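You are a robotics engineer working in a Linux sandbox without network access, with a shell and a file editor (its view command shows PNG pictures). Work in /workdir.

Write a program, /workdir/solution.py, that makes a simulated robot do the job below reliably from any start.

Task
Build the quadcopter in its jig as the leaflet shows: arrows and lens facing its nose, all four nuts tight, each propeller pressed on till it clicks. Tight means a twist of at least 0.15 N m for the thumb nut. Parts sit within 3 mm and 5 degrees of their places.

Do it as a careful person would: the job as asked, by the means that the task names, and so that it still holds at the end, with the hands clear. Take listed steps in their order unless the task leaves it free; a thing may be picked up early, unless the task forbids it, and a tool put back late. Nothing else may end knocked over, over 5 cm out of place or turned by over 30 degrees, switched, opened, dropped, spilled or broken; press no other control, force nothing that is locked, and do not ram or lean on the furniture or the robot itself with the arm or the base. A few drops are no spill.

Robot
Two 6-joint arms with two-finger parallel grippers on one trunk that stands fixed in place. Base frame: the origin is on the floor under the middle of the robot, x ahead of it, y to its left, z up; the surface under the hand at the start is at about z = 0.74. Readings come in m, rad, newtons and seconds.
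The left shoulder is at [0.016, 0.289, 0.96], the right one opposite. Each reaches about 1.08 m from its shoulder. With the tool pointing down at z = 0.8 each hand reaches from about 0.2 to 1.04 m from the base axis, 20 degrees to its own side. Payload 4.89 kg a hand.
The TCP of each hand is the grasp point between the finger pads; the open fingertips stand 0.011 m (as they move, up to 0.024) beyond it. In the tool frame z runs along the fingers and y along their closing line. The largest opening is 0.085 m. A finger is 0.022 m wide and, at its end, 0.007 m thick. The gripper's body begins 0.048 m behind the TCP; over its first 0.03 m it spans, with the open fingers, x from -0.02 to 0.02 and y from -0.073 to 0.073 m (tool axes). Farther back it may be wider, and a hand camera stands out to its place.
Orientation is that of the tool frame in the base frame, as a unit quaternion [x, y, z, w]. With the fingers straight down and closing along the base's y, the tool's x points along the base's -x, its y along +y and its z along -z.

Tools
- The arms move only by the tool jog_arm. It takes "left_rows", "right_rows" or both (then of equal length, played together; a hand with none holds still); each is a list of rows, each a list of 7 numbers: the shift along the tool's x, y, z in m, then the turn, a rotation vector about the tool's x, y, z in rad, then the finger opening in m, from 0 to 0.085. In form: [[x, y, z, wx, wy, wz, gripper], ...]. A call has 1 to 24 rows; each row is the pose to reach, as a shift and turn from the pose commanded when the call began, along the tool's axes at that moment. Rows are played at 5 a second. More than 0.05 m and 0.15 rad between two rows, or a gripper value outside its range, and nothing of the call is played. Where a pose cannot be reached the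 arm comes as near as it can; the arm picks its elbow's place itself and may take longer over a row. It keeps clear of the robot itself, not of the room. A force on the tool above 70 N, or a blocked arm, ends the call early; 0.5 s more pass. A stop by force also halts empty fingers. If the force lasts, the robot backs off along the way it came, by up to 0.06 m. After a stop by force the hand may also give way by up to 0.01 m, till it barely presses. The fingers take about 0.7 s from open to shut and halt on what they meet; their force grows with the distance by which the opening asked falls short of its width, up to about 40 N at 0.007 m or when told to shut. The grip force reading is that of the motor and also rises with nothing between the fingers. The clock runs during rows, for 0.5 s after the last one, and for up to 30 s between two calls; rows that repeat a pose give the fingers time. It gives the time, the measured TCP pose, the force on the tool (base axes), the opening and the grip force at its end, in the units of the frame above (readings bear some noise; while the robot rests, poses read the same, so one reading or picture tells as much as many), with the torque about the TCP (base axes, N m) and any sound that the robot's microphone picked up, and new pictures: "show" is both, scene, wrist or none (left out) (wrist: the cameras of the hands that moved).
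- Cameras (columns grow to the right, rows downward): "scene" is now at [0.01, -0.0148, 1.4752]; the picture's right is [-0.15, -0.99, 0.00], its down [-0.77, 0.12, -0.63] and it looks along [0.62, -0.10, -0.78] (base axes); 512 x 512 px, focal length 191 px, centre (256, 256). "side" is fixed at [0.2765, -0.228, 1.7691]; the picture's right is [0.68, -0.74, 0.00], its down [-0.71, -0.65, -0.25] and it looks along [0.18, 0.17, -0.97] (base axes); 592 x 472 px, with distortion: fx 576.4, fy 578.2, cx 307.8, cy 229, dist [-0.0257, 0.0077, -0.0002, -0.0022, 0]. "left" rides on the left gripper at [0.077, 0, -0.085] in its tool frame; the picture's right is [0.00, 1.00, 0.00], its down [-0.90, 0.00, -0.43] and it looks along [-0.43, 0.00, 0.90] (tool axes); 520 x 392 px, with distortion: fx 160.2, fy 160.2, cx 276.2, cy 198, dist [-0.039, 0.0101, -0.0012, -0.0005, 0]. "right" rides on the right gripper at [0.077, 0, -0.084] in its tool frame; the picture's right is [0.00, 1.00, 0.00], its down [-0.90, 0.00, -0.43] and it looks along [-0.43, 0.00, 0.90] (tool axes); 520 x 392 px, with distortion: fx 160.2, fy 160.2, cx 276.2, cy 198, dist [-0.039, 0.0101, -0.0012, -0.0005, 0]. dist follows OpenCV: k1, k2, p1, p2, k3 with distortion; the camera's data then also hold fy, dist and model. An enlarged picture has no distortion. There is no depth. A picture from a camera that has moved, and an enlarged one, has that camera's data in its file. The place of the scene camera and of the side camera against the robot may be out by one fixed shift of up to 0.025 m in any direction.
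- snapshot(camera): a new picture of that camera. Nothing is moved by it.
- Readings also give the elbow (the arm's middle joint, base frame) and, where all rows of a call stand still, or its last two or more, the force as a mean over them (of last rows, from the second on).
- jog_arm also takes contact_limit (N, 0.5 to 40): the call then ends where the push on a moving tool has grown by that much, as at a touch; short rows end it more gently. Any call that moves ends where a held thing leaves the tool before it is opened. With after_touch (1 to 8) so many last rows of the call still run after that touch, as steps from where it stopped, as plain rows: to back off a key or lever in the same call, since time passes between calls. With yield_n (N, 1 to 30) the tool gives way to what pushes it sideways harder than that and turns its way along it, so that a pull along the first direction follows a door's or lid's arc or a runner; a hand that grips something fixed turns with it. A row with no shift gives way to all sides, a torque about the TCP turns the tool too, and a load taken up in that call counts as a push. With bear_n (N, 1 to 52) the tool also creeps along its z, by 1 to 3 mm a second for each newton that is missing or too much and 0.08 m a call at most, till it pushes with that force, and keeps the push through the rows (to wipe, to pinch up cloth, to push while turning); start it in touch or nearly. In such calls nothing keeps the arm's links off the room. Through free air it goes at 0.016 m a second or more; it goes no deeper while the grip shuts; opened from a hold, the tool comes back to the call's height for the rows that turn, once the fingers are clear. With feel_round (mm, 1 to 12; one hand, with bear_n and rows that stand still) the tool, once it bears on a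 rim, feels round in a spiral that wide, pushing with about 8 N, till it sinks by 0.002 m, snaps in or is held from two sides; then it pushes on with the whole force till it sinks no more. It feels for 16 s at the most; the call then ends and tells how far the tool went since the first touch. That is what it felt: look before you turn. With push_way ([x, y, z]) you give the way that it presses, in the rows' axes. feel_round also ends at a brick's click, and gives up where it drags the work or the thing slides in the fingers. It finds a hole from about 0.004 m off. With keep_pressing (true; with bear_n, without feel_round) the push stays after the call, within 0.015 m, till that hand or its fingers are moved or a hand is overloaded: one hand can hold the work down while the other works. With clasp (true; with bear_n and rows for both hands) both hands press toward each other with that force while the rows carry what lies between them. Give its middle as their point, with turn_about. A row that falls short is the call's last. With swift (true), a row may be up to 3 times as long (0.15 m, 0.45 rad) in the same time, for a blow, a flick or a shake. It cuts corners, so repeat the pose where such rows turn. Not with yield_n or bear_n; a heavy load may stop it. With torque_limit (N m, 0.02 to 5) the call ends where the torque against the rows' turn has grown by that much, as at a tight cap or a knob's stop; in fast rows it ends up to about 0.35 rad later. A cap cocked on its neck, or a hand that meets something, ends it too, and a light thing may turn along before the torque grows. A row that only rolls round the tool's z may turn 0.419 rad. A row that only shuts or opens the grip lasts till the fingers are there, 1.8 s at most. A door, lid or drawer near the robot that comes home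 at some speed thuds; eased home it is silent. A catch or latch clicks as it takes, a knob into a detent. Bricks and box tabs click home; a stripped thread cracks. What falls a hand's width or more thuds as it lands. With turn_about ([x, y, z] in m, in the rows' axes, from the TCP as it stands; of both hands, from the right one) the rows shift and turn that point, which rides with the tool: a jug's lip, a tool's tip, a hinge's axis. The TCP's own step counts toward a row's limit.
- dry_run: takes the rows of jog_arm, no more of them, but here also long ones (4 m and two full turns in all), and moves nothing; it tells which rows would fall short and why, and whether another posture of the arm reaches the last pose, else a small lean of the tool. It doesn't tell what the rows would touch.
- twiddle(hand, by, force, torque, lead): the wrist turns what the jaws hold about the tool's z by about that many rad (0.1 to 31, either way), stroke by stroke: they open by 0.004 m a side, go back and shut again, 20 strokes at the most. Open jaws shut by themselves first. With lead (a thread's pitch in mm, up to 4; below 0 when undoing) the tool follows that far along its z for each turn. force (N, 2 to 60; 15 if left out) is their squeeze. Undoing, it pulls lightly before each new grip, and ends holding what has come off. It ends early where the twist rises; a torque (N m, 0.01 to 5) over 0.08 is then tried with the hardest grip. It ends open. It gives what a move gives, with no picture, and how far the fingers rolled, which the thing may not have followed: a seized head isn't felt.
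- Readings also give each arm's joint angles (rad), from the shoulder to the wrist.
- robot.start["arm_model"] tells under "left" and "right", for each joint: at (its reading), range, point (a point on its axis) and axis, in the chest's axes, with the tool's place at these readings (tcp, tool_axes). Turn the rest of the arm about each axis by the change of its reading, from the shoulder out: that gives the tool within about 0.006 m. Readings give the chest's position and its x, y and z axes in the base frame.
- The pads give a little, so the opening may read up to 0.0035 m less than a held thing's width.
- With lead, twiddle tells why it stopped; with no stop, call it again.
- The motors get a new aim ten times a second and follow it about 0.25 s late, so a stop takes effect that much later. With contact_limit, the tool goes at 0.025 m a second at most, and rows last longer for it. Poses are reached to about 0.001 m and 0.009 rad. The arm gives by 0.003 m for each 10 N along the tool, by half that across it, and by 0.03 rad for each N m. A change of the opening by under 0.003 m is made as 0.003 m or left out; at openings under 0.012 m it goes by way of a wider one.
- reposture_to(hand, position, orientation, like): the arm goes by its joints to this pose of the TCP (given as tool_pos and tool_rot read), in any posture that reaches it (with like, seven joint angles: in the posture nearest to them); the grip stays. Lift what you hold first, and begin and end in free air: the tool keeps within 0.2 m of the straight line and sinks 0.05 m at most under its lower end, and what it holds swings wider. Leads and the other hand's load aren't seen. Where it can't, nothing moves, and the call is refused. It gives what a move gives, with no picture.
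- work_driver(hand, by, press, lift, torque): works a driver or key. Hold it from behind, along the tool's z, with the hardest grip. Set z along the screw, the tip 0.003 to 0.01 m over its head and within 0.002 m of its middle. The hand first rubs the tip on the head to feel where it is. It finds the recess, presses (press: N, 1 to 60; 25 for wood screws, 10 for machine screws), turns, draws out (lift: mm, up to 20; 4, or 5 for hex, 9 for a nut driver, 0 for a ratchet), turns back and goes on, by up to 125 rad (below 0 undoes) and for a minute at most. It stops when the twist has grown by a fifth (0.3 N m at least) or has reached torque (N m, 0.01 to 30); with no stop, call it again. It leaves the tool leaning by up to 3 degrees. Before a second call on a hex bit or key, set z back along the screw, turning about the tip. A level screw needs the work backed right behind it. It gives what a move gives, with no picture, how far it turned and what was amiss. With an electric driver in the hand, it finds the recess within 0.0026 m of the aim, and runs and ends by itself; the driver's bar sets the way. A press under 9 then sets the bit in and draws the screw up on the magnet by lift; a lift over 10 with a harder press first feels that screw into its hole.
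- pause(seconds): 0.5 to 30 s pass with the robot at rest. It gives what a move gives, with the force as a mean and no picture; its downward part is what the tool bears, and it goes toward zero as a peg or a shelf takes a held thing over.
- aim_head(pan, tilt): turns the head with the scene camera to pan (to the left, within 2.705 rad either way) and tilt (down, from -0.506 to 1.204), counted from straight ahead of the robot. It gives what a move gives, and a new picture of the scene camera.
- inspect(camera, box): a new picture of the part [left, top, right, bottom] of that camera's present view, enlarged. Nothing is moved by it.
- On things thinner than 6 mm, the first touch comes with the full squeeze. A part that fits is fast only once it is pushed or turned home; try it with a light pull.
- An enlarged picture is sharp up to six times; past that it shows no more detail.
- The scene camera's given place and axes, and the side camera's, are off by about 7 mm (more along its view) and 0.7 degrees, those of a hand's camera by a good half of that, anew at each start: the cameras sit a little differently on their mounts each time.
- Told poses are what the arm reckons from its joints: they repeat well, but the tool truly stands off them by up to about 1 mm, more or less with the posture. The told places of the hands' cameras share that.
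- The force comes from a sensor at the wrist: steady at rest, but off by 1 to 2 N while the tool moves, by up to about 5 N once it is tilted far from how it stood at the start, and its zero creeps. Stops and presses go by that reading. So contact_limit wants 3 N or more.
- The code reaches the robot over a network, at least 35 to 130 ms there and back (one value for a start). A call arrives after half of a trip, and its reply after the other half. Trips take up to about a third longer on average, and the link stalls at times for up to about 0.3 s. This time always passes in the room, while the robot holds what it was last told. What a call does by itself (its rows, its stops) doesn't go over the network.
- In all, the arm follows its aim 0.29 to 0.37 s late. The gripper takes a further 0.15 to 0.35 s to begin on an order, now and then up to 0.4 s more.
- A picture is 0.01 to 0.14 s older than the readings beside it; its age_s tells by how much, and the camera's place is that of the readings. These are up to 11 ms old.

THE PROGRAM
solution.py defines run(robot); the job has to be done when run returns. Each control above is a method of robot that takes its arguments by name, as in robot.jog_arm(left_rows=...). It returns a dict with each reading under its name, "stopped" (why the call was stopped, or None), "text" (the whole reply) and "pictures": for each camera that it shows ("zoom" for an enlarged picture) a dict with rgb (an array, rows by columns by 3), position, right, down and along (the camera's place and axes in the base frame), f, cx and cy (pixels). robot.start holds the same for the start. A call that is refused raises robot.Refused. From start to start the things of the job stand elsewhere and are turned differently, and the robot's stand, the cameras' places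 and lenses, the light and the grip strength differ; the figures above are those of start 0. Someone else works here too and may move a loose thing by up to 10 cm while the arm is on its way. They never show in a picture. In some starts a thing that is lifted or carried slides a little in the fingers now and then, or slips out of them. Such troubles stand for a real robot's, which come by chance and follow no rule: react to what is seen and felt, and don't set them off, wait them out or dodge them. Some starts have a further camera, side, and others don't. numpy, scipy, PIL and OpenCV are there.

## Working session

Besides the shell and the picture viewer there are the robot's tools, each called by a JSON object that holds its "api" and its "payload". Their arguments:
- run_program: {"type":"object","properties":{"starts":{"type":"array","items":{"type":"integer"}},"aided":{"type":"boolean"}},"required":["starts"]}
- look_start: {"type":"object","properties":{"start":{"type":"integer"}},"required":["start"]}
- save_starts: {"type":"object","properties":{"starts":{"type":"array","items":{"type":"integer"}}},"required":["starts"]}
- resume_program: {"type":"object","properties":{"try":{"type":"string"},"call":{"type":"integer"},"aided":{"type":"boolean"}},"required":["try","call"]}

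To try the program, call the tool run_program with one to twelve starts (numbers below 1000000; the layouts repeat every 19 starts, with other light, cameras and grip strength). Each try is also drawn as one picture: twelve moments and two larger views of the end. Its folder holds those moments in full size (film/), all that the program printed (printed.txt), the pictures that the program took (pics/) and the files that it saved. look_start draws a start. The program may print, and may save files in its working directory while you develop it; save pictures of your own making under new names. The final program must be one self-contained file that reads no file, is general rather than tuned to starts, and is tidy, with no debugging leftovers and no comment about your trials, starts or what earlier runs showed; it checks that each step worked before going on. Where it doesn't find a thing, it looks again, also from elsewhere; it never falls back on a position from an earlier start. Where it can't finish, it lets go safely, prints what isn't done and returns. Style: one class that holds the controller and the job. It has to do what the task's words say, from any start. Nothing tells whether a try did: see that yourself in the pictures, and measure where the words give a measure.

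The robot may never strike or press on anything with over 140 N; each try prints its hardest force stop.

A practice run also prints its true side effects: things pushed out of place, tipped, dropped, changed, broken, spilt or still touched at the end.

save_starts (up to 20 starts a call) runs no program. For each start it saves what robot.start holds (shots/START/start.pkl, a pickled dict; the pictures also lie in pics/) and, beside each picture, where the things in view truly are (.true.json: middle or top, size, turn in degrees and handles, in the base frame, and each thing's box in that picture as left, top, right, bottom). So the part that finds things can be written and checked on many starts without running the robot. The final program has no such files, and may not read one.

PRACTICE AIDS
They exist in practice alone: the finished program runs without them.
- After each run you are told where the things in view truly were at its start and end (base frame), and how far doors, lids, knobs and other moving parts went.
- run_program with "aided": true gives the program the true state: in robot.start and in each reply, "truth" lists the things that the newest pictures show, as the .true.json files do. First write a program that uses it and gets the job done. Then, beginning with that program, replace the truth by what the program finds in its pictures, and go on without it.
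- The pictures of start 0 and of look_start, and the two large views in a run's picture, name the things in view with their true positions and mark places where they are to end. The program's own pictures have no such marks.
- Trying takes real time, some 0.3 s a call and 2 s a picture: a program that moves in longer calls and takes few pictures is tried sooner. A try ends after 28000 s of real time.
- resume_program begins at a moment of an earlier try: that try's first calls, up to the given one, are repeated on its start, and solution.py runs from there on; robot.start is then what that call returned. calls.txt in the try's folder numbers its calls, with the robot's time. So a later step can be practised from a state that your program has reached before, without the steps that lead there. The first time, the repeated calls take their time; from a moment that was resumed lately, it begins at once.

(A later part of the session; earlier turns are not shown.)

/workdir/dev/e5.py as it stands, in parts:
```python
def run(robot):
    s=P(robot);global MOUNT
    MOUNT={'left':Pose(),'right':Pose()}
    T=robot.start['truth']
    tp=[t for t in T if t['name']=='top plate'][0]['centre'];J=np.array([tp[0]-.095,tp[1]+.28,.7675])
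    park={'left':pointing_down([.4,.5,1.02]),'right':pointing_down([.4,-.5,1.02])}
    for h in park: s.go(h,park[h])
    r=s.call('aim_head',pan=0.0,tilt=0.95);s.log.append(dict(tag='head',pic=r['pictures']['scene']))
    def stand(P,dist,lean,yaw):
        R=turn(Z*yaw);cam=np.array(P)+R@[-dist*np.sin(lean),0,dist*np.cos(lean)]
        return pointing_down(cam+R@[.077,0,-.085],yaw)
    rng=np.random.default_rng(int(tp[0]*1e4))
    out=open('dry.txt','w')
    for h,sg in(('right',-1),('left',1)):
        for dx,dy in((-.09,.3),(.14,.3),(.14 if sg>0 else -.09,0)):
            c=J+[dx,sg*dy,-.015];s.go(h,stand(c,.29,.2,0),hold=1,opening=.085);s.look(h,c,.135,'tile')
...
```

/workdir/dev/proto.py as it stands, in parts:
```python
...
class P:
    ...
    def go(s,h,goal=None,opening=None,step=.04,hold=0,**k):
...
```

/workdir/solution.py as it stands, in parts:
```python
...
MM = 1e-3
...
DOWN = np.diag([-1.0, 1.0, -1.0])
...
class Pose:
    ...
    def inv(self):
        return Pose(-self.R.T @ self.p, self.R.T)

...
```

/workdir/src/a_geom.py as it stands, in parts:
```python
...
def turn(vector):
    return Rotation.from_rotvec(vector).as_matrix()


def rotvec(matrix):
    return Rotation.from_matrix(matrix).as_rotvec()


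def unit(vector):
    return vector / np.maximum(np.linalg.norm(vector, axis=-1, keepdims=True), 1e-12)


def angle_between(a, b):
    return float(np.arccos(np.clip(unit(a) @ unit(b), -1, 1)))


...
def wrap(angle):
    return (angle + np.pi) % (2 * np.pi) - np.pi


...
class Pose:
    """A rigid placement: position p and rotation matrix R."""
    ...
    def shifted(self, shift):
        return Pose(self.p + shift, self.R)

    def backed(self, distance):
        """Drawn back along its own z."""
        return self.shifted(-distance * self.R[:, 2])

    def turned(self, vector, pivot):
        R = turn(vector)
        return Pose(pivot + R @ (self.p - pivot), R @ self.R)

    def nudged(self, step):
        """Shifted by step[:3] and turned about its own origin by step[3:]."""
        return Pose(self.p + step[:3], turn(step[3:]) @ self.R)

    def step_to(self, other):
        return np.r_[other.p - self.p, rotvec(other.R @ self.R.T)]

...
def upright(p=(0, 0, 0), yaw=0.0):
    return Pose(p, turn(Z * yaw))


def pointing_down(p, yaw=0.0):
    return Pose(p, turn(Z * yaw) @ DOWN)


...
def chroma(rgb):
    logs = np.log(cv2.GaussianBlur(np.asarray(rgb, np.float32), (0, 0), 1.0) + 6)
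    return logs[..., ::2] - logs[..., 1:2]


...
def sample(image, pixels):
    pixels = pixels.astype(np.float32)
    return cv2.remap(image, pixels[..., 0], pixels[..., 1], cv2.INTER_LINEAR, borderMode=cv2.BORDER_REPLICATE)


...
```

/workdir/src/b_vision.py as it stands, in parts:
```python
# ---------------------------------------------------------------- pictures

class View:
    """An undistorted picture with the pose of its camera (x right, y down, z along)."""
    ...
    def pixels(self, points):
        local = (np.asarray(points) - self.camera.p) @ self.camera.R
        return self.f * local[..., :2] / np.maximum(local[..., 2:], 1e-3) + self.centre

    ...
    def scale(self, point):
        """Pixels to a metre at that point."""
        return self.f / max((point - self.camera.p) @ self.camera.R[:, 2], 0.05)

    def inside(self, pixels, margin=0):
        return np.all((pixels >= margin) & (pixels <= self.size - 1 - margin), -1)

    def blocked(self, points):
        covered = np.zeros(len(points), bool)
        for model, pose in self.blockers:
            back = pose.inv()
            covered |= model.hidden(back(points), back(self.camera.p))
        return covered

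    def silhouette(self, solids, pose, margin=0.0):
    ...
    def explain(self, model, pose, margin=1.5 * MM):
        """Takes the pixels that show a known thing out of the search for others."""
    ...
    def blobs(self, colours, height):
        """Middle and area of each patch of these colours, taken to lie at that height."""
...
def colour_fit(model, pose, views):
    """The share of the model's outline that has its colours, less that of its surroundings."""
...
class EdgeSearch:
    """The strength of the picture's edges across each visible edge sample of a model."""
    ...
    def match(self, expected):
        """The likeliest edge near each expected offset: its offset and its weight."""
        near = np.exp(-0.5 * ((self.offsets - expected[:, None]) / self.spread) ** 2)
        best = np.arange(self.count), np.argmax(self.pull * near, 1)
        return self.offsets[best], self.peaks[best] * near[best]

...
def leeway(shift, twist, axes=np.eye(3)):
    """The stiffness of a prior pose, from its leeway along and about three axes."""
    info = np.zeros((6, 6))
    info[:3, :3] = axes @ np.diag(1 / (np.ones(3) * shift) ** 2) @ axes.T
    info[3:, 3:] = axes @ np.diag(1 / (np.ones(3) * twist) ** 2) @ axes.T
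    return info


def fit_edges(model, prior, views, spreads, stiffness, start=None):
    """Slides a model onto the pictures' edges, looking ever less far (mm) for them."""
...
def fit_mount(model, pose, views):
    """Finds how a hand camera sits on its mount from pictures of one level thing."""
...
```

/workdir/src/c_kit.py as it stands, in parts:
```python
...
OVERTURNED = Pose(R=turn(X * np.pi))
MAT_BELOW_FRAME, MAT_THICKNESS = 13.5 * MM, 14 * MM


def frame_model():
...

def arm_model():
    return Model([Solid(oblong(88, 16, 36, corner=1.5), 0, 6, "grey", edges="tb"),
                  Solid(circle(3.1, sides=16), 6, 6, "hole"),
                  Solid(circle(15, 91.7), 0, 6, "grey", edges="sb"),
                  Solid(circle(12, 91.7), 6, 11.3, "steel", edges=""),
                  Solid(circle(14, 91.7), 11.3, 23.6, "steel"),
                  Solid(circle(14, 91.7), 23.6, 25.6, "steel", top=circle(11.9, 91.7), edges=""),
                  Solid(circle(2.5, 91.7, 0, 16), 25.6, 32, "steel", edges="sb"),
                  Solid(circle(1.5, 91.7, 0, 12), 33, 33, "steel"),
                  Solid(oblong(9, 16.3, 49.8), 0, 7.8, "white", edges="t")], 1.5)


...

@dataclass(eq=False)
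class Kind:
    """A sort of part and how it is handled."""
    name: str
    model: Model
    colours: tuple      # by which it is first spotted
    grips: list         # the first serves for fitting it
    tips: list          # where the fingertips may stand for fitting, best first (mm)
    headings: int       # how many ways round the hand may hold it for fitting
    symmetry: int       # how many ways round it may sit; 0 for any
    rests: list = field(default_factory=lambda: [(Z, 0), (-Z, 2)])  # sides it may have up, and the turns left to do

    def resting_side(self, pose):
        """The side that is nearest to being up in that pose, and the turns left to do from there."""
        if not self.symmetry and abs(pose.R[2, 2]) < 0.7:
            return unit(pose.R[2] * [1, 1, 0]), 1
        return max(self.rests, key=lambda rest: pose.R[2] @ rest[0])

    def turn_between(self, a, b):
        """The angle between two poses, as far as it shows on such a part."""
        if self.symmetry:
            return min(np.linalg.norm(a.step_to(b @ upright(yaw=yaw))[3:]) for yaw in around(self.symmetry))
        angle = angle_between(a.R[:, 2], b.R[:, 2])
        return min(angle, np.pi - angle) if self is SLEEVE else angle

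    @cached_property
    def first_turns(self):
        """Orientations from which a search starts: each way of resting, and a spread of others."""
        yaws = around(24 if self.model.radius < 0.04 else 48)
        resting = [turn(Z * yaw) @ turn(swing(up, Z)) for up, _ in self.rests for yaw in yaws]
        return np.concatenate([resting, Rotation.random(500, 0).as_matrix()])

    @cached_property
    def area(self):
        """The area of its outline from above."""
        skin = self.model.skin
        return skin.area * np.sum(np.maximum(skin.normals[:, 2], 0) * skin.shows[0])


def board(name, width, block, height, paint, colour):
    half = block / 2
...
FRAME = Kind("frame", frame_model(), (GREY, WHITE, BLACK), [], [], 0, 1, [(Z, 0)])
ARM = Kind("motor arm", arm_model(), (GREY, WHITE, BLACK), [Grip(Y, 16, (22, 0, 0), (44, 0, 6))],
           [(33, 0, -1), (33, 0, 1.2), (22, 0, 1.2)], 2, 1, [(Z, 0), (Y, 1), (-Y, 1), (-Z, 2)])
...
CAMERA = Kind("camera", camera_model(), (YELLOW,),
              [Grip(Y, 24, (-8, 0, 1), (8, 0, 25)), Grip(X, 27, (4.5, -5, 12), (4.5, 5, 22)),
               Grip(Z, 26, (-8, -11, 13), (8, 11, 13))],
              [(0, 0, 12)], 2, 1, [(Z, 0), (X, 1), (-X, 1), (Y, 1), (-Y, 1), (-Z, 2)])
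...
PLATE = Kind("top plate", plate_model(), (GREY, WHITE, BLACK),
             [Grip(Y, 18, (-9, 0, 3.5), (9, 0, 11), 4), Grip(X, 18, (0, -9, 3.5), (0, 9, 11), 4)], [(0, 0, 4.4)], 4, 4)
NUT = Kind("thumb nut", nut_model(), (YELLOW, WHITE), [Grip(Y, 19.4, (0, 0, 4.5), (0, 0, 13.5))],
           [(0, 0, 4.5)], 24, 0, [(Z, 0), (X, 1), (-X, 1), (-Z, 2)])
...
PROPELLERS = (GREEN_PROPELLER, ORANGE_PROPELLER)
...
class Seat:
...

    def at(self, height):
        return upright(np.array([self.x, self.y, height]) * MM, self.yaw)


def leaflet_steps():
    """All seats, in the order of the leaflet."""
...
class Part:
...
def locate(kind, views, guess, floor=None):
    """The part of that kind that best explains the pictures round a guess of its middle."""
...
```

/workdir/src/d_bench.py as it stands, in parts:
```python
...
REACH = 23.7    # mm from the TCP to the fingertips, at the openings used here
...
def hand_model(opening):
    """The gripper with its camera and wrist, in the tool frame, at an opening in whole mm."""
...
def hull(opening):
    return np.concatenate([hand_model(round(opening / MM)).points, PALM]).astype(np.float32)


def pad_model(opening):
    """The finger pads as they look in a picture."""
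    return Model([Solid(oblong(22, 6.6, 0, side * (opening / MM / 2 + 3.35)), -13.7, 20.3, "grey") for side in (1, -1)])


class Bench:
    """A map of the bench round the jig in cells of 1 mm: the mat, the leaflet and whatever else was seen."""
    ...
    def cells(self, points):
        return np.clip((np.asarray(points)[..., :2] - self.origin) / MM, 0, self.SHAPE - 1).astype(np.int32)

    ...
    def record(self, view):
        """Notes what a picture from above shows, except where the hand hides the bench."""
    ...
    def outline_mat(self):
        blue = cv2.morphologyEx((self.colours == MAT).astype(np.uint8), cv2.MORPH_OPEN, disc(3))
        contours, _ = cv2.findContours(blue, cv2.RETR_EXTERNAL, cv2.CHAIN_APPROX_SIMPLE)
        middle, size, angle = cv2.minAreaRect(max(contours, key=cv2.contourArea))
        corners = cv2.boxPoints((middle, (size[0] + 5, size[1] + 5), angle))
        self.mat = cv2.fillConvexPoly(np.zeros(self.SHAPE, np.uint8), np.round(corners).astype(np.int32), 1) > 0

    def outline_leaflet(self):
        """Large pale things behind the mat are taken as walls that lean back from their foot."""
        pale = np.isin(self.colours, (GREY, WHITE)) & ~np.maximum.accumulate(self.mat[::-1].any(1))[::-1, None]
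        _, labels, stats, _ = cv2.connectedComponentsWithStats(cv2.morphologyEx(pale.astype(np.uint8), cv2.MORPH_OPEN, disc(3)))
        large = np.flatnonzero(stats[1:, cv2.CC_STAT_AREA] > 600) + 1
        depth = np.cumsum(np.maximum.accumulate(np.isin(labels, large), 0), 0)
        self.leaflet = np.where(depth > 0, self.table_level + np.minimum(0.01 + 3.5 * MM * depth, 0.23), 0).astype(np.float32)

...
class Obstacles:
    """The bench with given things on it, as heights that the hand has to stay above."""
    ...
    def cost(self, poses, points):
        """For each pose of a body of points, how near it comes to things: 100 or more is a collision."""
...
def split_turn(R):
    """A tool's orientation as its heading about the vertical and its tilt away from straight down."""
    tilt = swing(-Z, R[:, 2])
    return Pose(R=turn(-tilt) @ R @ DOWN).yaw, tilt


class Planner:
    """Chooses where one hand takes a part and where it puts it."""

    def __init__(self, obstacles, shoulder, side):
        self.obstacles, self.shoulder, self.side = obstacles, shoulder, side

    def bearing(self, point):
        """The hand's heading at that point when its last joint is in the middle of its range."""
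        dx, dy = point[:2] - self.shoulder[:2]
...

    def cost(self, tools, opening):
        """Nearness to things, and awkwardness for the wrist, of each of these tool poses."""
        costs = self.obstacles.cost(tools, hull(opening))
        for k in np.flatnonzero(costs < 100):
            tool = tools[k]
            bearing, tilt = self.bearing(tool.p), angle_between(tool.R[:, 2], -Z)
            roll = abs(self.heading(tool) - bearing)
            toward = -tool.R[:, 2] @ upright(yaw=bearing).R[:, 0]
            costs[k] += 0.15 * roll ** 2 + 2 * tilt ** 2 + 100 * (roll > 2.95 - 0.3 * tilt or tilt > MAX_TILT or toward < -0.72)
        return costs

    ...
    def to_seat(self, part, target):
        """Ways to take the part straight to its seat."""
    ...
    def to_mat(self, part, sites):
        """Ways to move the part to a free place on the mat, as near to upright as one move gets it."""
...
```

View /workdir/view/m.png

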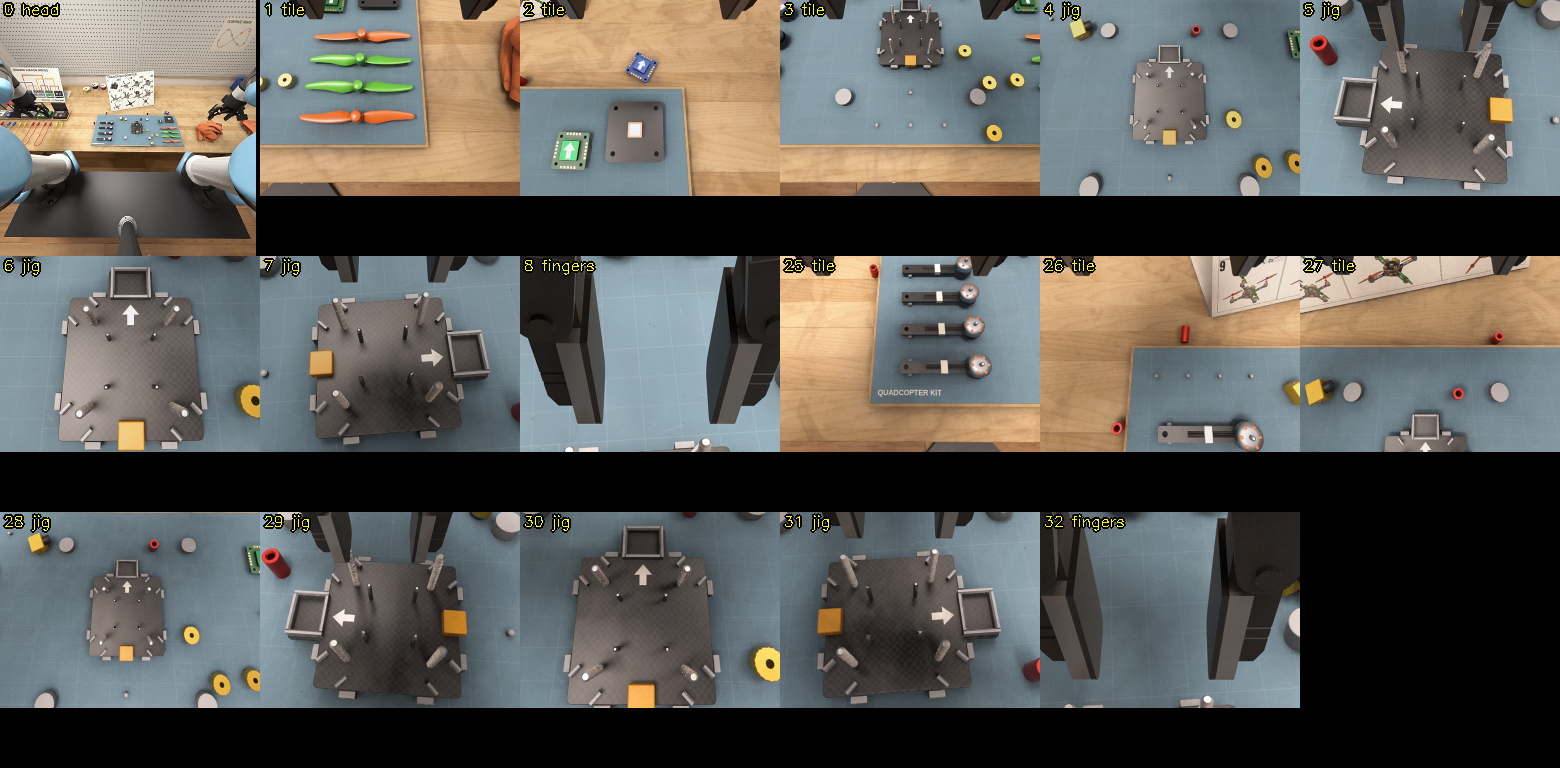

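```bash
cd /workdir && python - <<'E'
import re
p='src/d_bench.py';s=open(p).read()
old=s[s.index('class Planner:'):s.index('    def cost(self, tools, opening):')]
new='''@dataclass(eq=False)
class Hand:
    """What is known of one arm and its camera."""
    name: str
    side: int                   # 1 for the left, -1 for the right
    shoulder: np.ndarray
    lens: View                  # its camera's whole picture
    eye: Pose                   # of its camera as told, from the tool
    aim: Pose                   # as last commanded
    opening: float
    mount: Pose = field(default_factory=Pose)   # of its camera as measured, from eye
    cast: tuple = (0, 0)        # its camera's colour cast
    frame: Pose = None          # the quadcopter's frame as this arm reckons it
    load: "Load" = None

    def bearing(self, point):
        """The hand's heading at that point when its last joint is in the middle of its range."""
        dx, dy = point[:2] - self.shoulder[:2]
        return np.arctan2(dy, dx) + self.side * np.arcsin(min(1, 0.134 / np.hypot(dx, dy)))

    def heading(self, tool):
        """The tool's heading, counted so that the last joint need not pass its end between two of them."""
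        return self.bearing(tool.p) + wrap(split_turn(tool.R)[0] - self.bearing(tool.p))

    def line(self, start, goal, step=0.045):
        """Poses one row apart that lead from start to goal."""
        heading, tilt = self.heading(start), split_turn(start.R)[1]
        shift, roll, lean = goal.p - start.p, self.heading(goal) - heading, split_turn(goal.R)[1] - tilt
        count = int(np.ceil(max(np.linalg.norm(shift) / step, (abs(roll) + np.linalg.norm(lean)) / 0.13) - 1e-6))
        return [Pose(start.p + share * shift, turn(tilt + share * lean) @ turn(Z * (heading + share * roll)) @ DOWN)
                for share in np.arange(1, count + 1) / max(count, 1)]

    def viewpoint(self, point, distance, lean, heading):
        """The tool's pose from which the camera sees the point from that far, and that far off the vertical."""
        camera = upright(point, heading)(distance * np.array([-np.sin(lean), 0, np.cos(lean)]))
        return pointing_down(camera, heading) @ Pose(-self.eye.p)


@dataclass
class Load:
    part: Part
    plan: Plan
    held: Pose          # of the part, from the tool


class Planner:
    """Chooses where one hand takes a part and where it puts it."""

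    def __init__(self, obstacles, hand):
        self.obstacles, self.bearing, self.heading = obstacles, hand.bearing, hand.heading

'''
s=s.replace(old,new)
open(p,'w').write(s)

p='src/b_vision.py';s=open(p).read()
s=s.replace('''    def blocked(self, points):
        covered = np.zeros(len(points), bool)
        for model, pose in self.blockers:''','''    def off_centre(self, point):
        """How far out in the picture a point lies: 1 at its border, and 2 where the hand hides it."""
        pixel = self.pixels(point)
        if not self.inside(pixel) or self.behind_hand[round(pixel[1]), round(pixel[0])]:
            return 2.0
        return float(np.abs(2 * pixel / self.size - 1).max())

    def blocked(self, points):
        covered = np.zeros(len(points), bool)
        for model, pose in self.blockers:''')
s+='''

def fit_depth(model, pose, view):
    """How far along its own z a thing of known pose seems to be shifted, and the share of its edges met."""
    def support(shift):
        search = EdgeSearch(view, model, pose.backed(-shift), 0.4 * MM)
        return search.match(np.zeros(search.count))[1].sum() if search.count else 0

    rough = pose.backed(-max(np.arange(-22, 22, 0.5) * MM, key=support))
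    fitted, met = fit_edges(model, rough, [view], (0.6, 0.4, 0.3), leeway([1e-6, 1e-3, 2e-3], 1e-5, pose.R))
    return (fitted.p - pose.p) @ pose.R[:, 2], met
'''
open(p,'w').write(s)
E
cat > src/e_job.py <<'E'
# ---------------------------------------------------------------- the robot and its job

TABLE_LEVEL = 0.74      # roughly; the hand cameras measure it
MAT_SIZE = np.array([0.30, 0.68])
CRUISE = 0.125          # height of the TCP over the mat between places
STANDOFF = 0.045        # from where a grasp is approached
HOVER = 50              # mm over the frame at which a held part is measured
WIDE_OPEN = 0.085
NUT_PITCH, NUT_TORQUE = 0.8, 0.24


class Setback(Exception):
    """A step did not work, but may on another try."""


def find_mat(view):
    """The middle of the blue mat in a picture of the whole bench."""
    cell = 5 * MM
    x, y = np.mgrid[0.1:1.0:cell, -0.75:0.75:cell]
    ground = np.dstack([x, y, np.full(x.shape, TABLE_LEVEL + MAT_THICKNESS)])
    tint = sample(chroma(view.rgb), view.pixels(ground))
    blue = np.clip(tint[..., 1] - tint[..., 0], -0.4, 0.2)
    inner, outer = (cv2.blur(blue, tuple(np.round((MAT_SIZE[::-1] + rim) / cell).astype(int).tolist())) for rim in (0, 0.08))
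    return ground.reshape(-1, 3)[np.argmax(2 * inner - outer)]


class QuadcopterBuilder:
    """Drives the two arms, one at a time, through the steps of the leaflet."""

    def __init__(self, robot):
        self.robot, self.readings = robot, dict(robot.start)
        self.hands = []
        for name, side in (("right", -1), ("left", 1)):
            lens, tool = View(robot.start["pictures"][name]), self.pose_of(name)
            shoulder = np.array(robot.start["arm_model"][name]["point"][0])
            self.hands.append(Hand(name, side, shoulder, lens, tool.inv() @ lens.told, tool, WIDE_OPEN))
        self.hand = self.hands[0]
        self.seats, self.loose, self.racks = leaflet_steps(), [], []
        self.bench = self.obstacles = None
        self.surveys = self.clicks = 0

    # ------------------------------------------------------------ controls

    def call(self, control, **arguments):
        reply = getattr(self.robot, control)(**arguments)
        self.readings.update(reply)
        self.clicks += any(sound in str(reply.get("heard")) for sound in ("snap", "click"))
        return reply

    def pose_of(self, name):
        return Pose(self.readings[f"{name}_tool_pos"], Rotation.from_quat(self.readings[f"{name}_tool_rot"]).as_matrix())

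    @property
    def tool(self):
        return self.pose_of(self.hand.name)

    @property
    def width(self):
        return self.readings[f"{self.hand.name}_gripper_width"]

    def rows(self, poses):
        """These poses as the argument of jog_arm or dry_run."""
        back, rows, twist = self.hand.aim.inv(), [], np.zeros(3)
        for local in (back @ pose for pose in poses):
            ways = rotvec(local.R) * np.ones((2, 1))
            ways[1] -= 2 * np.pi * unit(ways[1])
            twist = ways[np.argmin(np.linalg.norm(ways - twist, axis=1))]
            rows.append(np.r_[local.p, twist, self.hand.opening].tolist())
        return rows

    def anchor(self):
        """Where the robot chose the commanded pose itself, takes it from the readings."""
        step = self.tool.step_to(self.hand.aim)
        self.hand.aim = self.tool.nudged(np.where(np.abs(step) < [0.9 * MM] * 3 + [0.009] * 3, step, 0))

    def play(self, poses, **options):
        """Leads the hand through poses that lie one row apart. Tells whether a touch ended the move."""
        hand = self.hand
        while poses:
            rows = self.rows(poses[:24])
            too_far = np.linalg.norm(np.diff(np.array(rows)[:, 3:6], axis=0), axis=1) > 0.149
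            count = 1 + int(np.argmax(np.r_[too_far, True]))
            stopped = self.call("jog_arm", **{f"{hand.name}_rows": rows[:count]}, **options)["stopped"]
            hand.aim, poses = poses[count - 1], poses[count:]
            astray = np.any(np.abs(self.tool.step_to(hand.aim)) > [0.012] * 3 + [0.06] * 3)
            if stopped or astray or "bear_n" in options:
                self.anchor()
            if hand.load and (self.width < (hand.load.plan.grip.width - 5) * MM or "left the" in (stopped or "")):
                hand.load = None
                raise Setback("the part slipped out of the fingers")
            if (stopped or astray) and not options:
                raise Setback(stopped or "the arm fell short")
            if stopped or astray:
                return True
        return False

    def move(self, goal, step=0.045, hold=0, **options):
        return self.play((self.hand.line(self.hand.aim, goal, step) or [goal]) + [goal] * hold, **options)

    def shift(self, way, step=0.045, hold=0, **options):
        return self.move(self.hand.aim.shifted(way), step, hold, **options)

    def set_fingers(self, opening):
        self.hand.opening = float(np.clip(opening, 0, WIDE_OPEN))
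        self.move(self.hand.aim, hold=1)

    def settle(self, goal):
        """Comes as near to a pose as the arm can, whose aims go in whole millimetres."""
        self.move(goal, hold=1)
        for _ in range(3):
            miss = self.tool.step_to(goal)
            miss[np.abs(miss) < [0.58 * MM] * 3 + [0.0055] * 3] = 0
            if not miss.any():
                break
            self.move(self.hand.aim.nudged(np.r_[np.round(miss[:3] / MM) * MM, miss[3:]]))
        self.anchor()

    @property
    def cruise_level(self):
        return (self.bench.mat_level if self.bench else TABLE_LEVEL + MAT_THICKNESS) + CRUISE

    def route(self, start, goal):
        """Poses that lead over the things on the bench, and round the leaflet where it is in the way."""
        step = start.step_to(goal)
        if np.linalg.norm(step[:2]) < 0.01 and np.linalg.norm(step[3:]) < 0.15:
            return self.hand.line(start, goal) or [goal]
        routes = []
        for rise, retreat in ((0, 0), (0.05, 0), (0.05, 0.08), (0.14, 0.15)):
            first, last = (pose.shifted(Z * max(0, self.cruise_level + rise - pose.p[2])) for pose in (start, goal))
            stops = [first, first.shifted(-X * retreat), last.shifted(-X * retreat), last]
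            across = [pose for a, b in itertools.pairwise(stops) for pose in self.hand.line(a, b)]
            nearness = self.obstacles.cost(across[:-1], hull(WIDE_OPEN)).max(initial=0) if self.obstacles else 0
            routes.append((nearness + 0.3 * len(routes), self.hand.line(start, first) + across + self.hand.line(last, goal)))
            if nearness == 0:
                break
        return min(routes, key=lambda route: route[0])[1]

    def travel(self, goal, hold=1):
        self.play(self.route(self.hand.aim, goal) + [goal] * hold)

    def in_reach(self, goals):
        path = [pose for a, b in itertools.pairwise([self.hand.aim] + goals) for pose in self.route(a, b)]
        rows = self.rows(path[::-(len(path) // 24 + 1)][::-1])
        return "fall short" not in self.call("dry_run", **{f"{self.hand.name}_rows": rows})["text"]

    def rise(self):
        """Straight up to the height for travelling."""
        if self.hand.aim.p[2] < self.cruise_level - MM:
            if self.shift(Z * (self.cruise_level - self.hand.aim.p[2]), 0.01, contact_limit=15):
                raise Setback("the hand is caught")

    def park(self):
        self.travel(pointing_down([0.42, 0.55 * self.hand.side, 1.02]), hold=0)

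    def use(self, hand):
        if hand is not self.hand:
            self.park()
            self.hand = hand

    # ------------------------------------------------------------ looking

    def things(self, without=None):
        """Model and pose of everything known to be on the mat or round it."""
        frame = self.hand.frame
        return ([(FRAME.model, frame)] + [(seat.kind.model, frame @ seat.pose) for seat in self.seats if seat.pose]
                + [(part.kind.model, part.pose) for part in self.loose if part is not without])

    def planner(self, without=None):
        self.obstacles = Obstacles(self.bench, self.things(without))
        return Planner(self.obstacles, self.hand)

    def look(self, point, half):
        """An enlarged picture of what lies within half of a point."""
        hand, lens = self.hand, self.hand.lens
        lens.camera = self.tool @ hand.eye @ hand.mount
        size = lens.size * np.clip(2 * half * lens.scale(point) / lens.size[1], 1 / 6, 1)
        corner = np.clip(lens.pixels(point) - size / 2, 0, lens.size - size)
        box = np.round(np.r_[corner, corner + size]).astype(int).tolist()
        view = View(self.call("inspect", camera=hand.name, box=box)["pictures"]["zoom"], hand.mount, hand.cast)
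        fingers = hand_model(round(self.width / MM))
        view.blockers = [(fingers, self.tool)]
        view.behind_hand = view.silhouette(fingers.solids, self.tool, MM)
        return view

    def look_at(self, part):
        """A close picture of a part, in which all other known things are set aside."""
        view = self.look(part.middle, max(0.025, part.kind.model.radius + 0.008))
        own = view.silhouette(part.kind.model.bodies, part.pose)
        colours = view.colours[own]
        for model, pose in self.things(without=part):
            view.explain(model, pose)
        view.colours[own] = colours
        return view

    def stand_to_see(self, point, distance, lean, heading):
        """Brings the camera over a point, from as near to that side as the things about allow."""
        options = [(self.hand.viewpoint(point, distance + rise, max(lean, least), heading + yaw), abs(wrap(yaw)) + 20 * rise + least)
                   for yaw in around(12) for rise in (0, 0.05) for least in (0, 0.4)]
        costs = self.planner().cost([pose for pose, _ in options], WIDE_OPEN) + [cost for _, cost in options]
        self.travel(options[np.argmin(costs)][0])

    def find_frame(self, guess):
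        """Looks for the frame in its jig from ever higher up. Returns its pose and the picture."""
        for distance in (0.3, 0.38, 0.46):
            self.travel(self.hand.viewpoint(guess, distance, 0, 0))
            view = self.look(guess, 0.4 * distance)
            view.cast = self.hand.cast = np.median(chroma(view.rgb).reshape(-1, 2), 0) - MAT_CHROMA
            level = TABLE_LEVEL + MAT_THICKNESS
            found = [locate(FRAME, [view], place, level) for place, area in view.blobs(FRAME.colours, level + MAT_BELOW_FRAME)
                     if 0.4 < area / FRAME.area < 2]
            best = max(found, key=lambda part: part.colour, default=None)
            if best and best.colour > 0.5:
                return best.pose, view
        raise Setback("the frame was not found")

    def calibrate(self, guess):
        """Measures the frame and, by it and by the finger pads, how this hand's camera sits."""
        hand = self.hand
        hand.opening, hand.mount = 0.03, Pose()
        frame, wide = self.find_frame(guess)
        views, middle = [wide], frame(Z * 0.01)
        for heading, distance, lean in ((-1.5, 0.18, 0.35), (0, 0.19, 0.1), (1.5, 0.2, 0.3)):
            self.travel(hand.viewpoint(middle, distance, lean, heading))
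            views.append(self.look(middle, 0.066))
        hand.mount, frame, support = fit_mount(FRAME.model, frame, views)
        depth, met = fit_depth(pad_model(self.width), self.tool, self.look(self.tool(Z * 0.006), 0.025))
        if min(support, met) < 0.25:
            raise Setback("the camera could not be calibrated")
        hand.mount, hand.frame = hand.mount.shifted(-depth * hand.eye.R[2]), frame.shifted(depth * Z)

    def set_up(self):
        for self.hand in self.hands:
            self.park()
        guess = find_mat(View(self.call("aim_head", pan=0.0, tilt=0.95)["pictures"]["scene"]))
        views = []
        for hand in self.hands[::-1]:
            self.use(hand)
            self.retry(lambda: self.calibrate(guess), 3)
            self.bench = self.bench or Bench(hand.frame)
            guess = hand.frame.p
            views += self.sweep()
        for view in views:
            self.bench.record(view)
        self.bench.outline_mat()
        self.bench.outline_leaflet()
        self.spot(views)
        self.racks = [(part.kind.model, part.pose) for part in self.loose if part.kind in (ARM, PLATE, *PROPELLERS)]

    def sweep(self):
        """Pictures of this hand's half of the bench, from other places each time."""
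        hand, views = self.hand, []
        hand.opening = WIDE_OPEN
        dx, dy, heading = [(0, 0, 0), (-0.04, 0.06, 0.6), (0.03, -0.05, -0.6)][self.surveys % 3]
        for x, y in ((-0.08, 0.1), (0.12, 0.1), (0.12, 0.3), (-0.08, 0.3)):
            point = np.r_[hand.frame.p[:2] + [x + dx, (y + dy) * hand.side], self.bench.mat_level]
            self.travel(hand.viewpoint(point, 0.3, 0.17, heading))
            views.append(self.look(point, 0.16))
        return views

    def survey(self):
        self.surveys += 1
        views = []
        for hand in sorted(self.hands, key=lambda hand: hand is not self.hand):
            self.use(hand)
            views += self.sweep()
        self.loose = []
        self.spot(views)

    def look_round(self, point):
        point = np.r_[point[:2], self.bench.mat_level]
        self.hand.opening = WIDE_OPEN
        self.stand_to_see(point, 0.28, 0.1, 0)
        view = self.look(point, 0.15)
        self.loose = [part for part in self.loose
                      if view.off_centre(part.middle) > 0.85 or colour_fit(part.kind.model, part.pose, [view]) > 0.3]
        self.spot([view])

    def spot(self, views):
        """Adds to the loose parts those that pictures from above show, and maps all else as obstacles."""
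        for view, (model, pose) in itertools.product(views, self.things()):
            view.explain(model, pose)
        wanted = list(dict.fromkeys(seat.kind for seat in self.seats if not seat.pose))
        for colour in dict.fromkeys(kind.colours[0] for kind in wanted):
            kinds, tried = [kind for kind in wanted if kind.colours[0] == colour], []
            while places := self.patches(views, kinds, tried):
                view, place = min(places, key=lambda entry: entry[0].off_centre(entry[1]))
                tried.append((view, place))
                showing = [view] + [other for other in views if other is not view and other.off_centre(place) < 0.8][:1]
                floor = float(self.bench.level(place)) if len(showing) == 1 else None
                part = max((locate(kind, showing, place, floor) for kind in kinds), key=lambda part: part.colour + part.support)
                if part.likely and all(np.linalg.norm(part.middle - other.middle) > 0.011 for other in self.loose):
                    self.loose.append(part)
                    for view in views:
                        view.explain(part.kind.model, part.pose)
        for view in views:
            self.bench.record(view)

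    def patches(self, views, kinds, tried):
        """Patches of colour near the mat that may be parts of these kinds, as (view, place)."""
        colours, areas = [colour for kind in kinds for colour in kind.colours], [kind.area for kind in kinds]
        return [(view, place) for view in views for place, area in view.blobs(colours, self.bench.mat_level + 0.008)
                if 0.3 * min(areas) < area < 4 * max(areas) and view.off_centre(place) < 0.93
                and np.all(np.abs(place - self.hand.frame.p)[:2] < MAT_SIZE / 2 + 0.18)
                and self.bench.leaflet[tuple(self.bench.cells(place))] < self.bench.table_level + 0.04
                and all(other is not view or np.linalg.norm(place - spot) > 0.004 for other, spot in tried)]

    # ------------------------------------------------------------ taking a part

    def free_sites(self, part):
        reserved = self.racks + [(seat.kind.model, self.hand.frame @ seat.pose_at(seat.height))
                                 for seat in self.seats if not seat.carrier]
        return self.obstacles.free_sites(part.kind.model.radius, part.middle, reserved)

    def plans(self, part, seat):
        """Ways to bring a part to its seat, or else to a better place on the mat, best first."""
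        planner = self.planner(without=part)
        plans = planner.to_seat(part, self.hand.frame @ seat.pose_at(seat.height)) if seat else []
        if min((plan.cost for plan in plans), default=np.inf) > 9:
            plans += planner.to_mat(part, self.free_sites(part))
        return sorted(plans, key=lambda plan: plan.cost)

    def plan(self, part, seat):
        for plan in self.plans(part, seat)[:12]:
            ends = [plan.pick, plan.target @ plan.grasp]
            approaches = [end.backed(distance) for end in ends for distance in (STANDOFF / 2, STANDOFF)]
            if self.obstacles.cost(approaches, hull(plan.opening)).max() < 100 and self.in_reach(ends):
                return plan
        return None

    def relocate(self, part, views, floor=None):
        found = locate(part.kind, views, part.middle, floor)
        if not found.likely or colour_fit(part.kind.model, found.pose, views[-1:]) < 0.35:
            self.loose.remove(part)
            raise Setback(f"the {part.kind.name} is no longer where it was")
        part.pose, part.lead = found.pose, found.lead
        self.loose = [other for other in self.loose if other is part or np.linalg.norm(part.middle - other.middle) > 0.011]

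    def measure(self, part, seat):
        """Looks at a loose part from two places or three, the last of them the start of the grasp if that serves."""
        hand, kind = self.hand, part.kind
        plans = self.plans(part, seat)
        heading = hand.heading(plans[0].pick) if plans and plans[0].fits else 0.0
        hand.opening = 0.06
        self.stand_to_see(part.middle, 0.2, 0, heading)
        views = [self.look_at(part)]
        self.relocate(part, views, part.pose(kind.model.corners)[:, 2].min())
        plan = self.plan(part, seat)
        if kind is CAMERA or part.lead < 0.1 or not (plan and plan.fits):
            self.stand_to_see(part.middle, 0.19, 0.55, part.pose.yaw + np.pi if kind is CAMERA else heading + 1)
            views.append(self.look_at(part))
            self.relocate(part, views)
            plan = self.plan(part, seat)
        if plan:
            self.travel(plan.pick.backed(STANDOFF))
            views.append(self.look_at(part))
            self.relocate(part, views)
        self.spot(views[:1])

    def take(self, part, plan):
        hand = self.hand
        hand.opening = plan.opening
        self.travel(plan.pick.backed(STANDOFF), hold=3)
        if self.move(plan.pick.backed(3 * MM), 0.005, contact_limit=6):
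            self.move(plan.pick.backed(STANDOFF), 0.01)
            raise Setback(f"the fingers met something beside the {part.kind.name}")
        self.settle(plan.pick.backed(3 * MM))
        self.move(hand.aim.backed(-3 * MM), MM, contact_limit=5)
        self.set_fingers((plan.grip.width - 8) * MM)
        self.loose.remove(part)
        if not -3.6 < self.width / MM - plan.grip.width < 1.6:
            self.set_fingers(plan.opening)
            self.move(plan.pick.backed(STANDOFF), 0.01)
            raise Setback(f"the {part.kind.name} was not gripped squarely")
        hand.load = Load(part, plan, Pose(self.tool.inv()(plan.pick.p) * [1, 0, 1]) @ plan.grasp.inv())
        if self.shift(Z * 0.025, 0.005, contact_limit=15):
            raise Setback(f"the {part.kind.name} is caught")

    def measure_load(self):
        """Finds from a picture how the part lies in the fingers, in which it may have slid. Returns the picture."""
        load, tool = self.hand.load, self.tool
        model, expected = load.part.kind.model, tool @ load.held
        view = self.look(expected(model.centre), max(0.025, model.radius + 0.008))
        firm = leeway([1.5 * MM, MM, 0.05 * MM], [0.002, 0.05, 0.02], tool.R)
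        pose, support = fit_edges(model, expected, [view], (1.5, 1, 0.6, 0.4, 0.3), firm)
        slid = []
        for drop, pitch in itertools.product((0, 3 * MM, 6 * MM), (0, -0.12, 0.12)):
            start = expected.shifted(-Z * drop).turned(pitch * tool.R[:, 1], tool(Z * 0.018))
            slid.append(fit_edges(model, start, [view], (2, 1.5, 1, 0.6, 0.4, 0.3), leeway([3 * MM, MM, MM], [0.002, 0.2, 0.02], tool.R)))
        other, other_support = max(slid, key=lambda fit: fit[1])
        load.held = tool.inv() @ (other if other_support > support + 0.06 else pose)
        return view

    def let_go(self):
        load, self.hand.load = self.hand.load, None
        self.set_fingers(load.plan.opening)
        self.move(self.hand.aim.backed(STANDOFF), 0.012, hold=1)

    def set_down(self, target):
        """Stands the held part on the mat."""
        load = self.hand.load
        self.travel((target @ load.held.inv()).shifted(Z * 0.03))
        self.measure_load()
        self.move((target @ load.held.inv()).shifted(Z * 0.008), 0.005, contact_limit=5)
        self.shift(-Z * 0.011, 1.5 * MM, contact_limit=4)
        load.part.pose = self.tool @ load.held
        self.loose.append(load.part)
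        self.let_go()

    def put_aside(self):
        load, planner = self.hand.load, self.planner()
        load.part.pose = self.tool @ load.held
        up = load.part.kind.resting_side(load.part.pose)[0]
        self.set_down(planner.set_down(load.part.kind, load.held.inv(), load.plan.opening, up,
                                       self.free_sites(load.part), self.hand.heading(self.hand.aim))[1])

    # ------------------------------------------------------------ fitting a part

    def load_height(self):
        """How far over the frame the held part is, in mm."""
        return (self.hand.frame.inv() @ self.tool @ self.hand.load.held).p[2] / MM

    def lower(self, seat, force):
        """Lowers the held part till it bears, slowly where it may meet something. Returns its height."""
        height = top = self.load_height()
        poses = []
        while height > seat.rest - 2:
            height -= 1.5 if min(abs(height - seat.entry - 1), abs(height - seat.rest)) < 5 else 4
            poses.append(self.hand.aim.shifted(Z * (height - top) * MM))
        self.play(poses, contact_limit=force)
        return self.load_height()

    def feel_in(self):
        self.play([self.hand.aim] * 2, bear_n=9, feel_round=3)

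    def insert(self, seat, target):
        """Brings the held part down onto its posts, pins or cradle."""
        load = self.hand.load
        above = Z * (HOVER - seat.height) * MM
        self.travel(target.shifted(above) @ load.held.inv())
        for _ in range(3):
            view = self.measure_load()
            if seat.carrier:
                target = self.measure_shaft(seat, target, view)
            self.settle(target.shifted(above) @ load.held.inv())
            if self.lower(seat, 7) > seat.rest + 2:
                self.feel_in()
                self.lower(seat, 7)
            if self.load_height() < max(seat.rest + 2, (seat.rest + seat.entry) / 2):
                return target
            self.shift(Z * (HOVER - self.load_height()) * MM, 0.006, hold=1)
        raise Setback(f"the {seat.name} does not go in")

    def measure_shaft(self, seat, target, view):
        """The target of a propeller, moved to where the picture shows its motor."""
        view.blockers.append((seat.kind.model, self.tool @ self.hand.load.held))
        arm, support = fit_edges(ARM.model, self.hand.frame @ seat.carrier.pose, [view], (1.5, 1, 0.6, 0.4),
                                 leeway([MM, MM, 0.05 * MM], [0.0005, 0.0005, 0.02]))
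        return Pose([*arm(X * MOTOR * MM)[:2], target.p[2]], target.R) if support > 0.2 else target

    def screw_down(self):
        hand = self.hand
        hand.load = None
        for _ in range(3):
            stopped = self.call("twiddle", hand=hand.name, by=31, force=20, torque=NUT_TORQUE, lead=NUT_PITCH)["stopped"]
            hand.aim, hand.opening = self.tool, self.width
            if stopped:
                break
        self.move(hand.aim.backed(STANDOFF), 0.012, hold=1)
        return "torque asked for" in (stopped or "")

    def press_home(self, target):
        """Pushes on a propeller's hub with the shut fingers. Tells whether it clicked."""
        hand, clicks = self.hand, self.clicks
        self.set_fingers(0)
        over = Pose(target(Z * (16 + REACH + 8) * MM), hand.aim.R)
        self.settle(over)
        self.shift(-Z * 0.01, 1.5 * MM, contact_limit=5)
        for force in (15, 25, 35):
            self.play([hand.aim] * 6, bear_n=force)
            if self.clicks > clicks:
                break
        hand.opening = 0.0
        self.move(over.backed(0.02), 0.01)
        self.set_fingers(0.04)
        return self.clicks > clicks

    def examine(self, seat, target):
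        """Measures a part that should be in its seat: with a second picture if the first leaves a doubt."""
        model = seat.kind.model
        part = Part(seat.kind, target)
        views = [self.look_at(part)]
        part.pose, part.support = fit_edges(model, target, views, (2, 1.5, 1, 0.6, 0.4),
                                            leeway([2 * MM, 2 * MM, 0.02 * MM], [0.0005, 0.0005, 0.05]))
        part.colour = colour_fit(model, part.pose, views)
        if part.likely and seat.holds(self.hand.frame.inv() @ part.pose, 0.5):
            return part
        self.hand.opening = 0.06
        self.stand_to_see(part.middle, 0.19, 0.3, self.hand.heading(self.hand.aim) + 1.6)
        views.append(self.look_at(part))
        part.pose, part.support = fit_edges(model, target, views, (3, 2, 1.5, 1, 0.6, 0.4), leeway(3 * MM, 0.05))
        part.colour = colour_fit(model, part.pose, views)
        return part if part.likely else locate(seat.kind, views, part.middle)

    def fit(self, seat):
        """Puts the held part in its seat, makes it fast and checks it."""
        load, fast = self.hand.load, True
        target = self.insert(seat, load.plan.target)
        if seat.kind is NUT:
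            fast = self.screw_down()
        else:
            self.let_go()
        if seat.kind in PROPELLERS:
            fast = self.press_home(target)
        part = self.examine(seat, target)
        pose = self.hand.frame.inv() @ part.pose
        if not (fast and part.likely and seat.holds(pose)):
            self.loose += [part] * part.likely
            raise Setback(f"the {seat.name} does not sit as it should")
        seat.pose = pose

    # ------------------------------------------------------------ the job

    def hand_for(self, part):
        y = part.middle[1] + 0.06 * self.hand.side
        near, far = self.hands[::-1] if y > 0 else self.hands
        return far if part.tries % 3 == 2 and abs(y) < 0.2 else near

    def in_the_way(self, seat):
        """The loose parts that lie where this seat's part, or a later one of its kind, is to go."""
        outlines = [cv2.convexHull((self.hand.frame @ other.pose_at(other.height))(other.kind.model.corners)[:, :2].astype(np.float32))
                    for other in self.seats if other.kind is seat.kind and not other.pose and not other.carrier]
        return [part for part in self.loose
                if any(cv2.pointPolygonTest(outline, corner.tolist(), True) > -0.012
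                       for outline in outlines for corner in part.pose(part.kind.model.corners)[::3, :2])]

    def choose(self, seat):
        """The part to move next for a seat: one that is in its way, or the handiest of its kind."""
        if blockers := self.in_the_way(seat):
            return min(blockers, key=lambda part: (part.kind is seat.kind, part.tries))
        if not any(part.kind is seat.kind for part in self.loose):
            self.survey()
        parts = [part for part in self.loose if part.kind is seat.kind]
        if not parts:
            raise Setback(f"no {seat.kind.name} was found")
        place = (self.hand.frame @ seat.pose_at(0)).p
        return min(parts, key=lambda part: part.tries - part.colour + 0.5 * (self.hand_for(part) is not self.hand)
                   + np.linalg.norm(part.middle - place))

    def advance(self, seat):
        """Moves one part: into the seat if it can, else to where it helps most."""
        part = self.choose(seat)
        self.use(self.hand_for(part))
        part.tries += 1
        wanted = seat if part.kind is seat.kind else None
        self.measure(part, wanted)
        plan = self.plan(part, wanted)
        if not plan:
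            neighbours = [other for other in self.loose if other is not part and np.linalg.norm(other.middle - part.middle) < 0.09]
            if not neighbours:
                raise Setback(f"the {part.kind.name} cannot be reached")
            part = min(neighbours, key=lambda other: np.linalg.norm(other.middle - part.middle) + 0.03 * other.tries)
            part.tries += 1
            self.measure(part, None)
            if not (plan := self.plan(part, None)):
                raise Setback(f"the {part.kind.name} cannot be moved aside")
        self.take(part, plan)
        if plan.fits:
            self.fit(seat)
        else:
            self.set_down(plan.target)
            part.tries = 0

    def recover(self):
        """After a setback: comes clear, empties the hand and looks at what lies about."""
        place = self.tool.p
        self.rise()
        if self.hand.load:
            self.put_aside()
        if self.bench and self.bench.seen.any():
            self.look_round(place)

    def retry(self, step, attempts, done=lambda: True):
        """Repeats a step till it has gone through and the work is done."""
        trouble = None
        for _ in range(attempts):
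            try:
                if trouble:
                    self.recover()
                trouble = None
                step()
            except Setback as setback:
                trouble = setback
                print(f"Setback: {setback}")
            if not trouble and done():
                return
        raise trouble or Setback("too many tries")

    def finish(self):
        """Leaves both hands empty and clear of the work."""
        for action in (self.rise, lambda: self.hand.load and self.put_aside(), self.park):
            try:
                action()
            except (Setback, self.robot.Refused):
                self.hand.load = None
                self.set_fingers(self.width + 0.008)

    def build(self):
        try:
            self.set_up()
            for seat in self.seats:
                self.retry(lambda: self.advance(seat), 12, lambda: seat.pose)
        except (Setback, self.robot.Refused) as trouble:
            print(f"Stopped: {trouble}")
        self.finish()
        undone = [seat.name for seat in self.seats if not seat.pose]
        print(f"Not done: {', '.join(undone)}" if undone else "The quadcopter is built.")


def run(robot):
    QuadcopterBuilder(robot).build()
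E
python - <<'E'
p='/workdir/src/c_kit.py';s=open(p).read()
s=s.replace('''    def at(self, height):
        return upright(np.array([self.x, self.y, height]) * MM, self.yaw)
''','''    def pose_at(self, height):
        return upright(np.array([self.x, self.y, height]) * MM, self.yaw)

    def holds(self, pose, share=1.0):
        """Whether a part in that pose is home, within a share of the leeway allowed."""
        home, centre = self.pose_at(self.height), self.kind.model.centre
        angle = angle_between(pose.R[:, 2], Z) if self.carrier else self.kind.turn_between(pose, home)
        return np.linalg.norm(pose(centre) - home(centre)) < share * 2.4 * MM and angle < share * np.radians(4.5)
''')
s=s.replace("MAT_BELOW_FRAME, MAT_THICKNESS = 13.5 * MM, 14 * MM\n","MAT_BELOW_FRAME, MAT_THICKNESS = 13.5 * MM, 14 * MM\nMOTOR = 91.7    # mm along an arm, from its hole\n")
s=s.replace(", 91.7)",", MOTOR)").replace(", 91.7, ",", MOTOR, ")
open(p,'w').write(s)
E
grep -n "MOTOR" src/c_kit.py | head -20
```

```text
6:MOTOR = 91.7    # mm along an arm, from its hole
27:                  Solid(circle(15, MOTOR), 0, 6, "grey", edges="sb"),
28:                  Solid(circle(12, MOTOR), 6, 11.3, "steel", edges=""),
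29:                  Solid(circle(14, MOTOR), 11.3, 23.6, "steel"),
30:                  Solid(circle(14, MOTOR), 23.6, 25.6, "steel", top=circle(11.9, MOTOR), edges=""),
31:                  Solid(circle(2.5, MOTOR, 0, 16), 25.6, 32, "steel", edges="sb"),
32:                  Solid(circle(1.5, MOTOR, 0, 12), 33, 33, "steel"),
```

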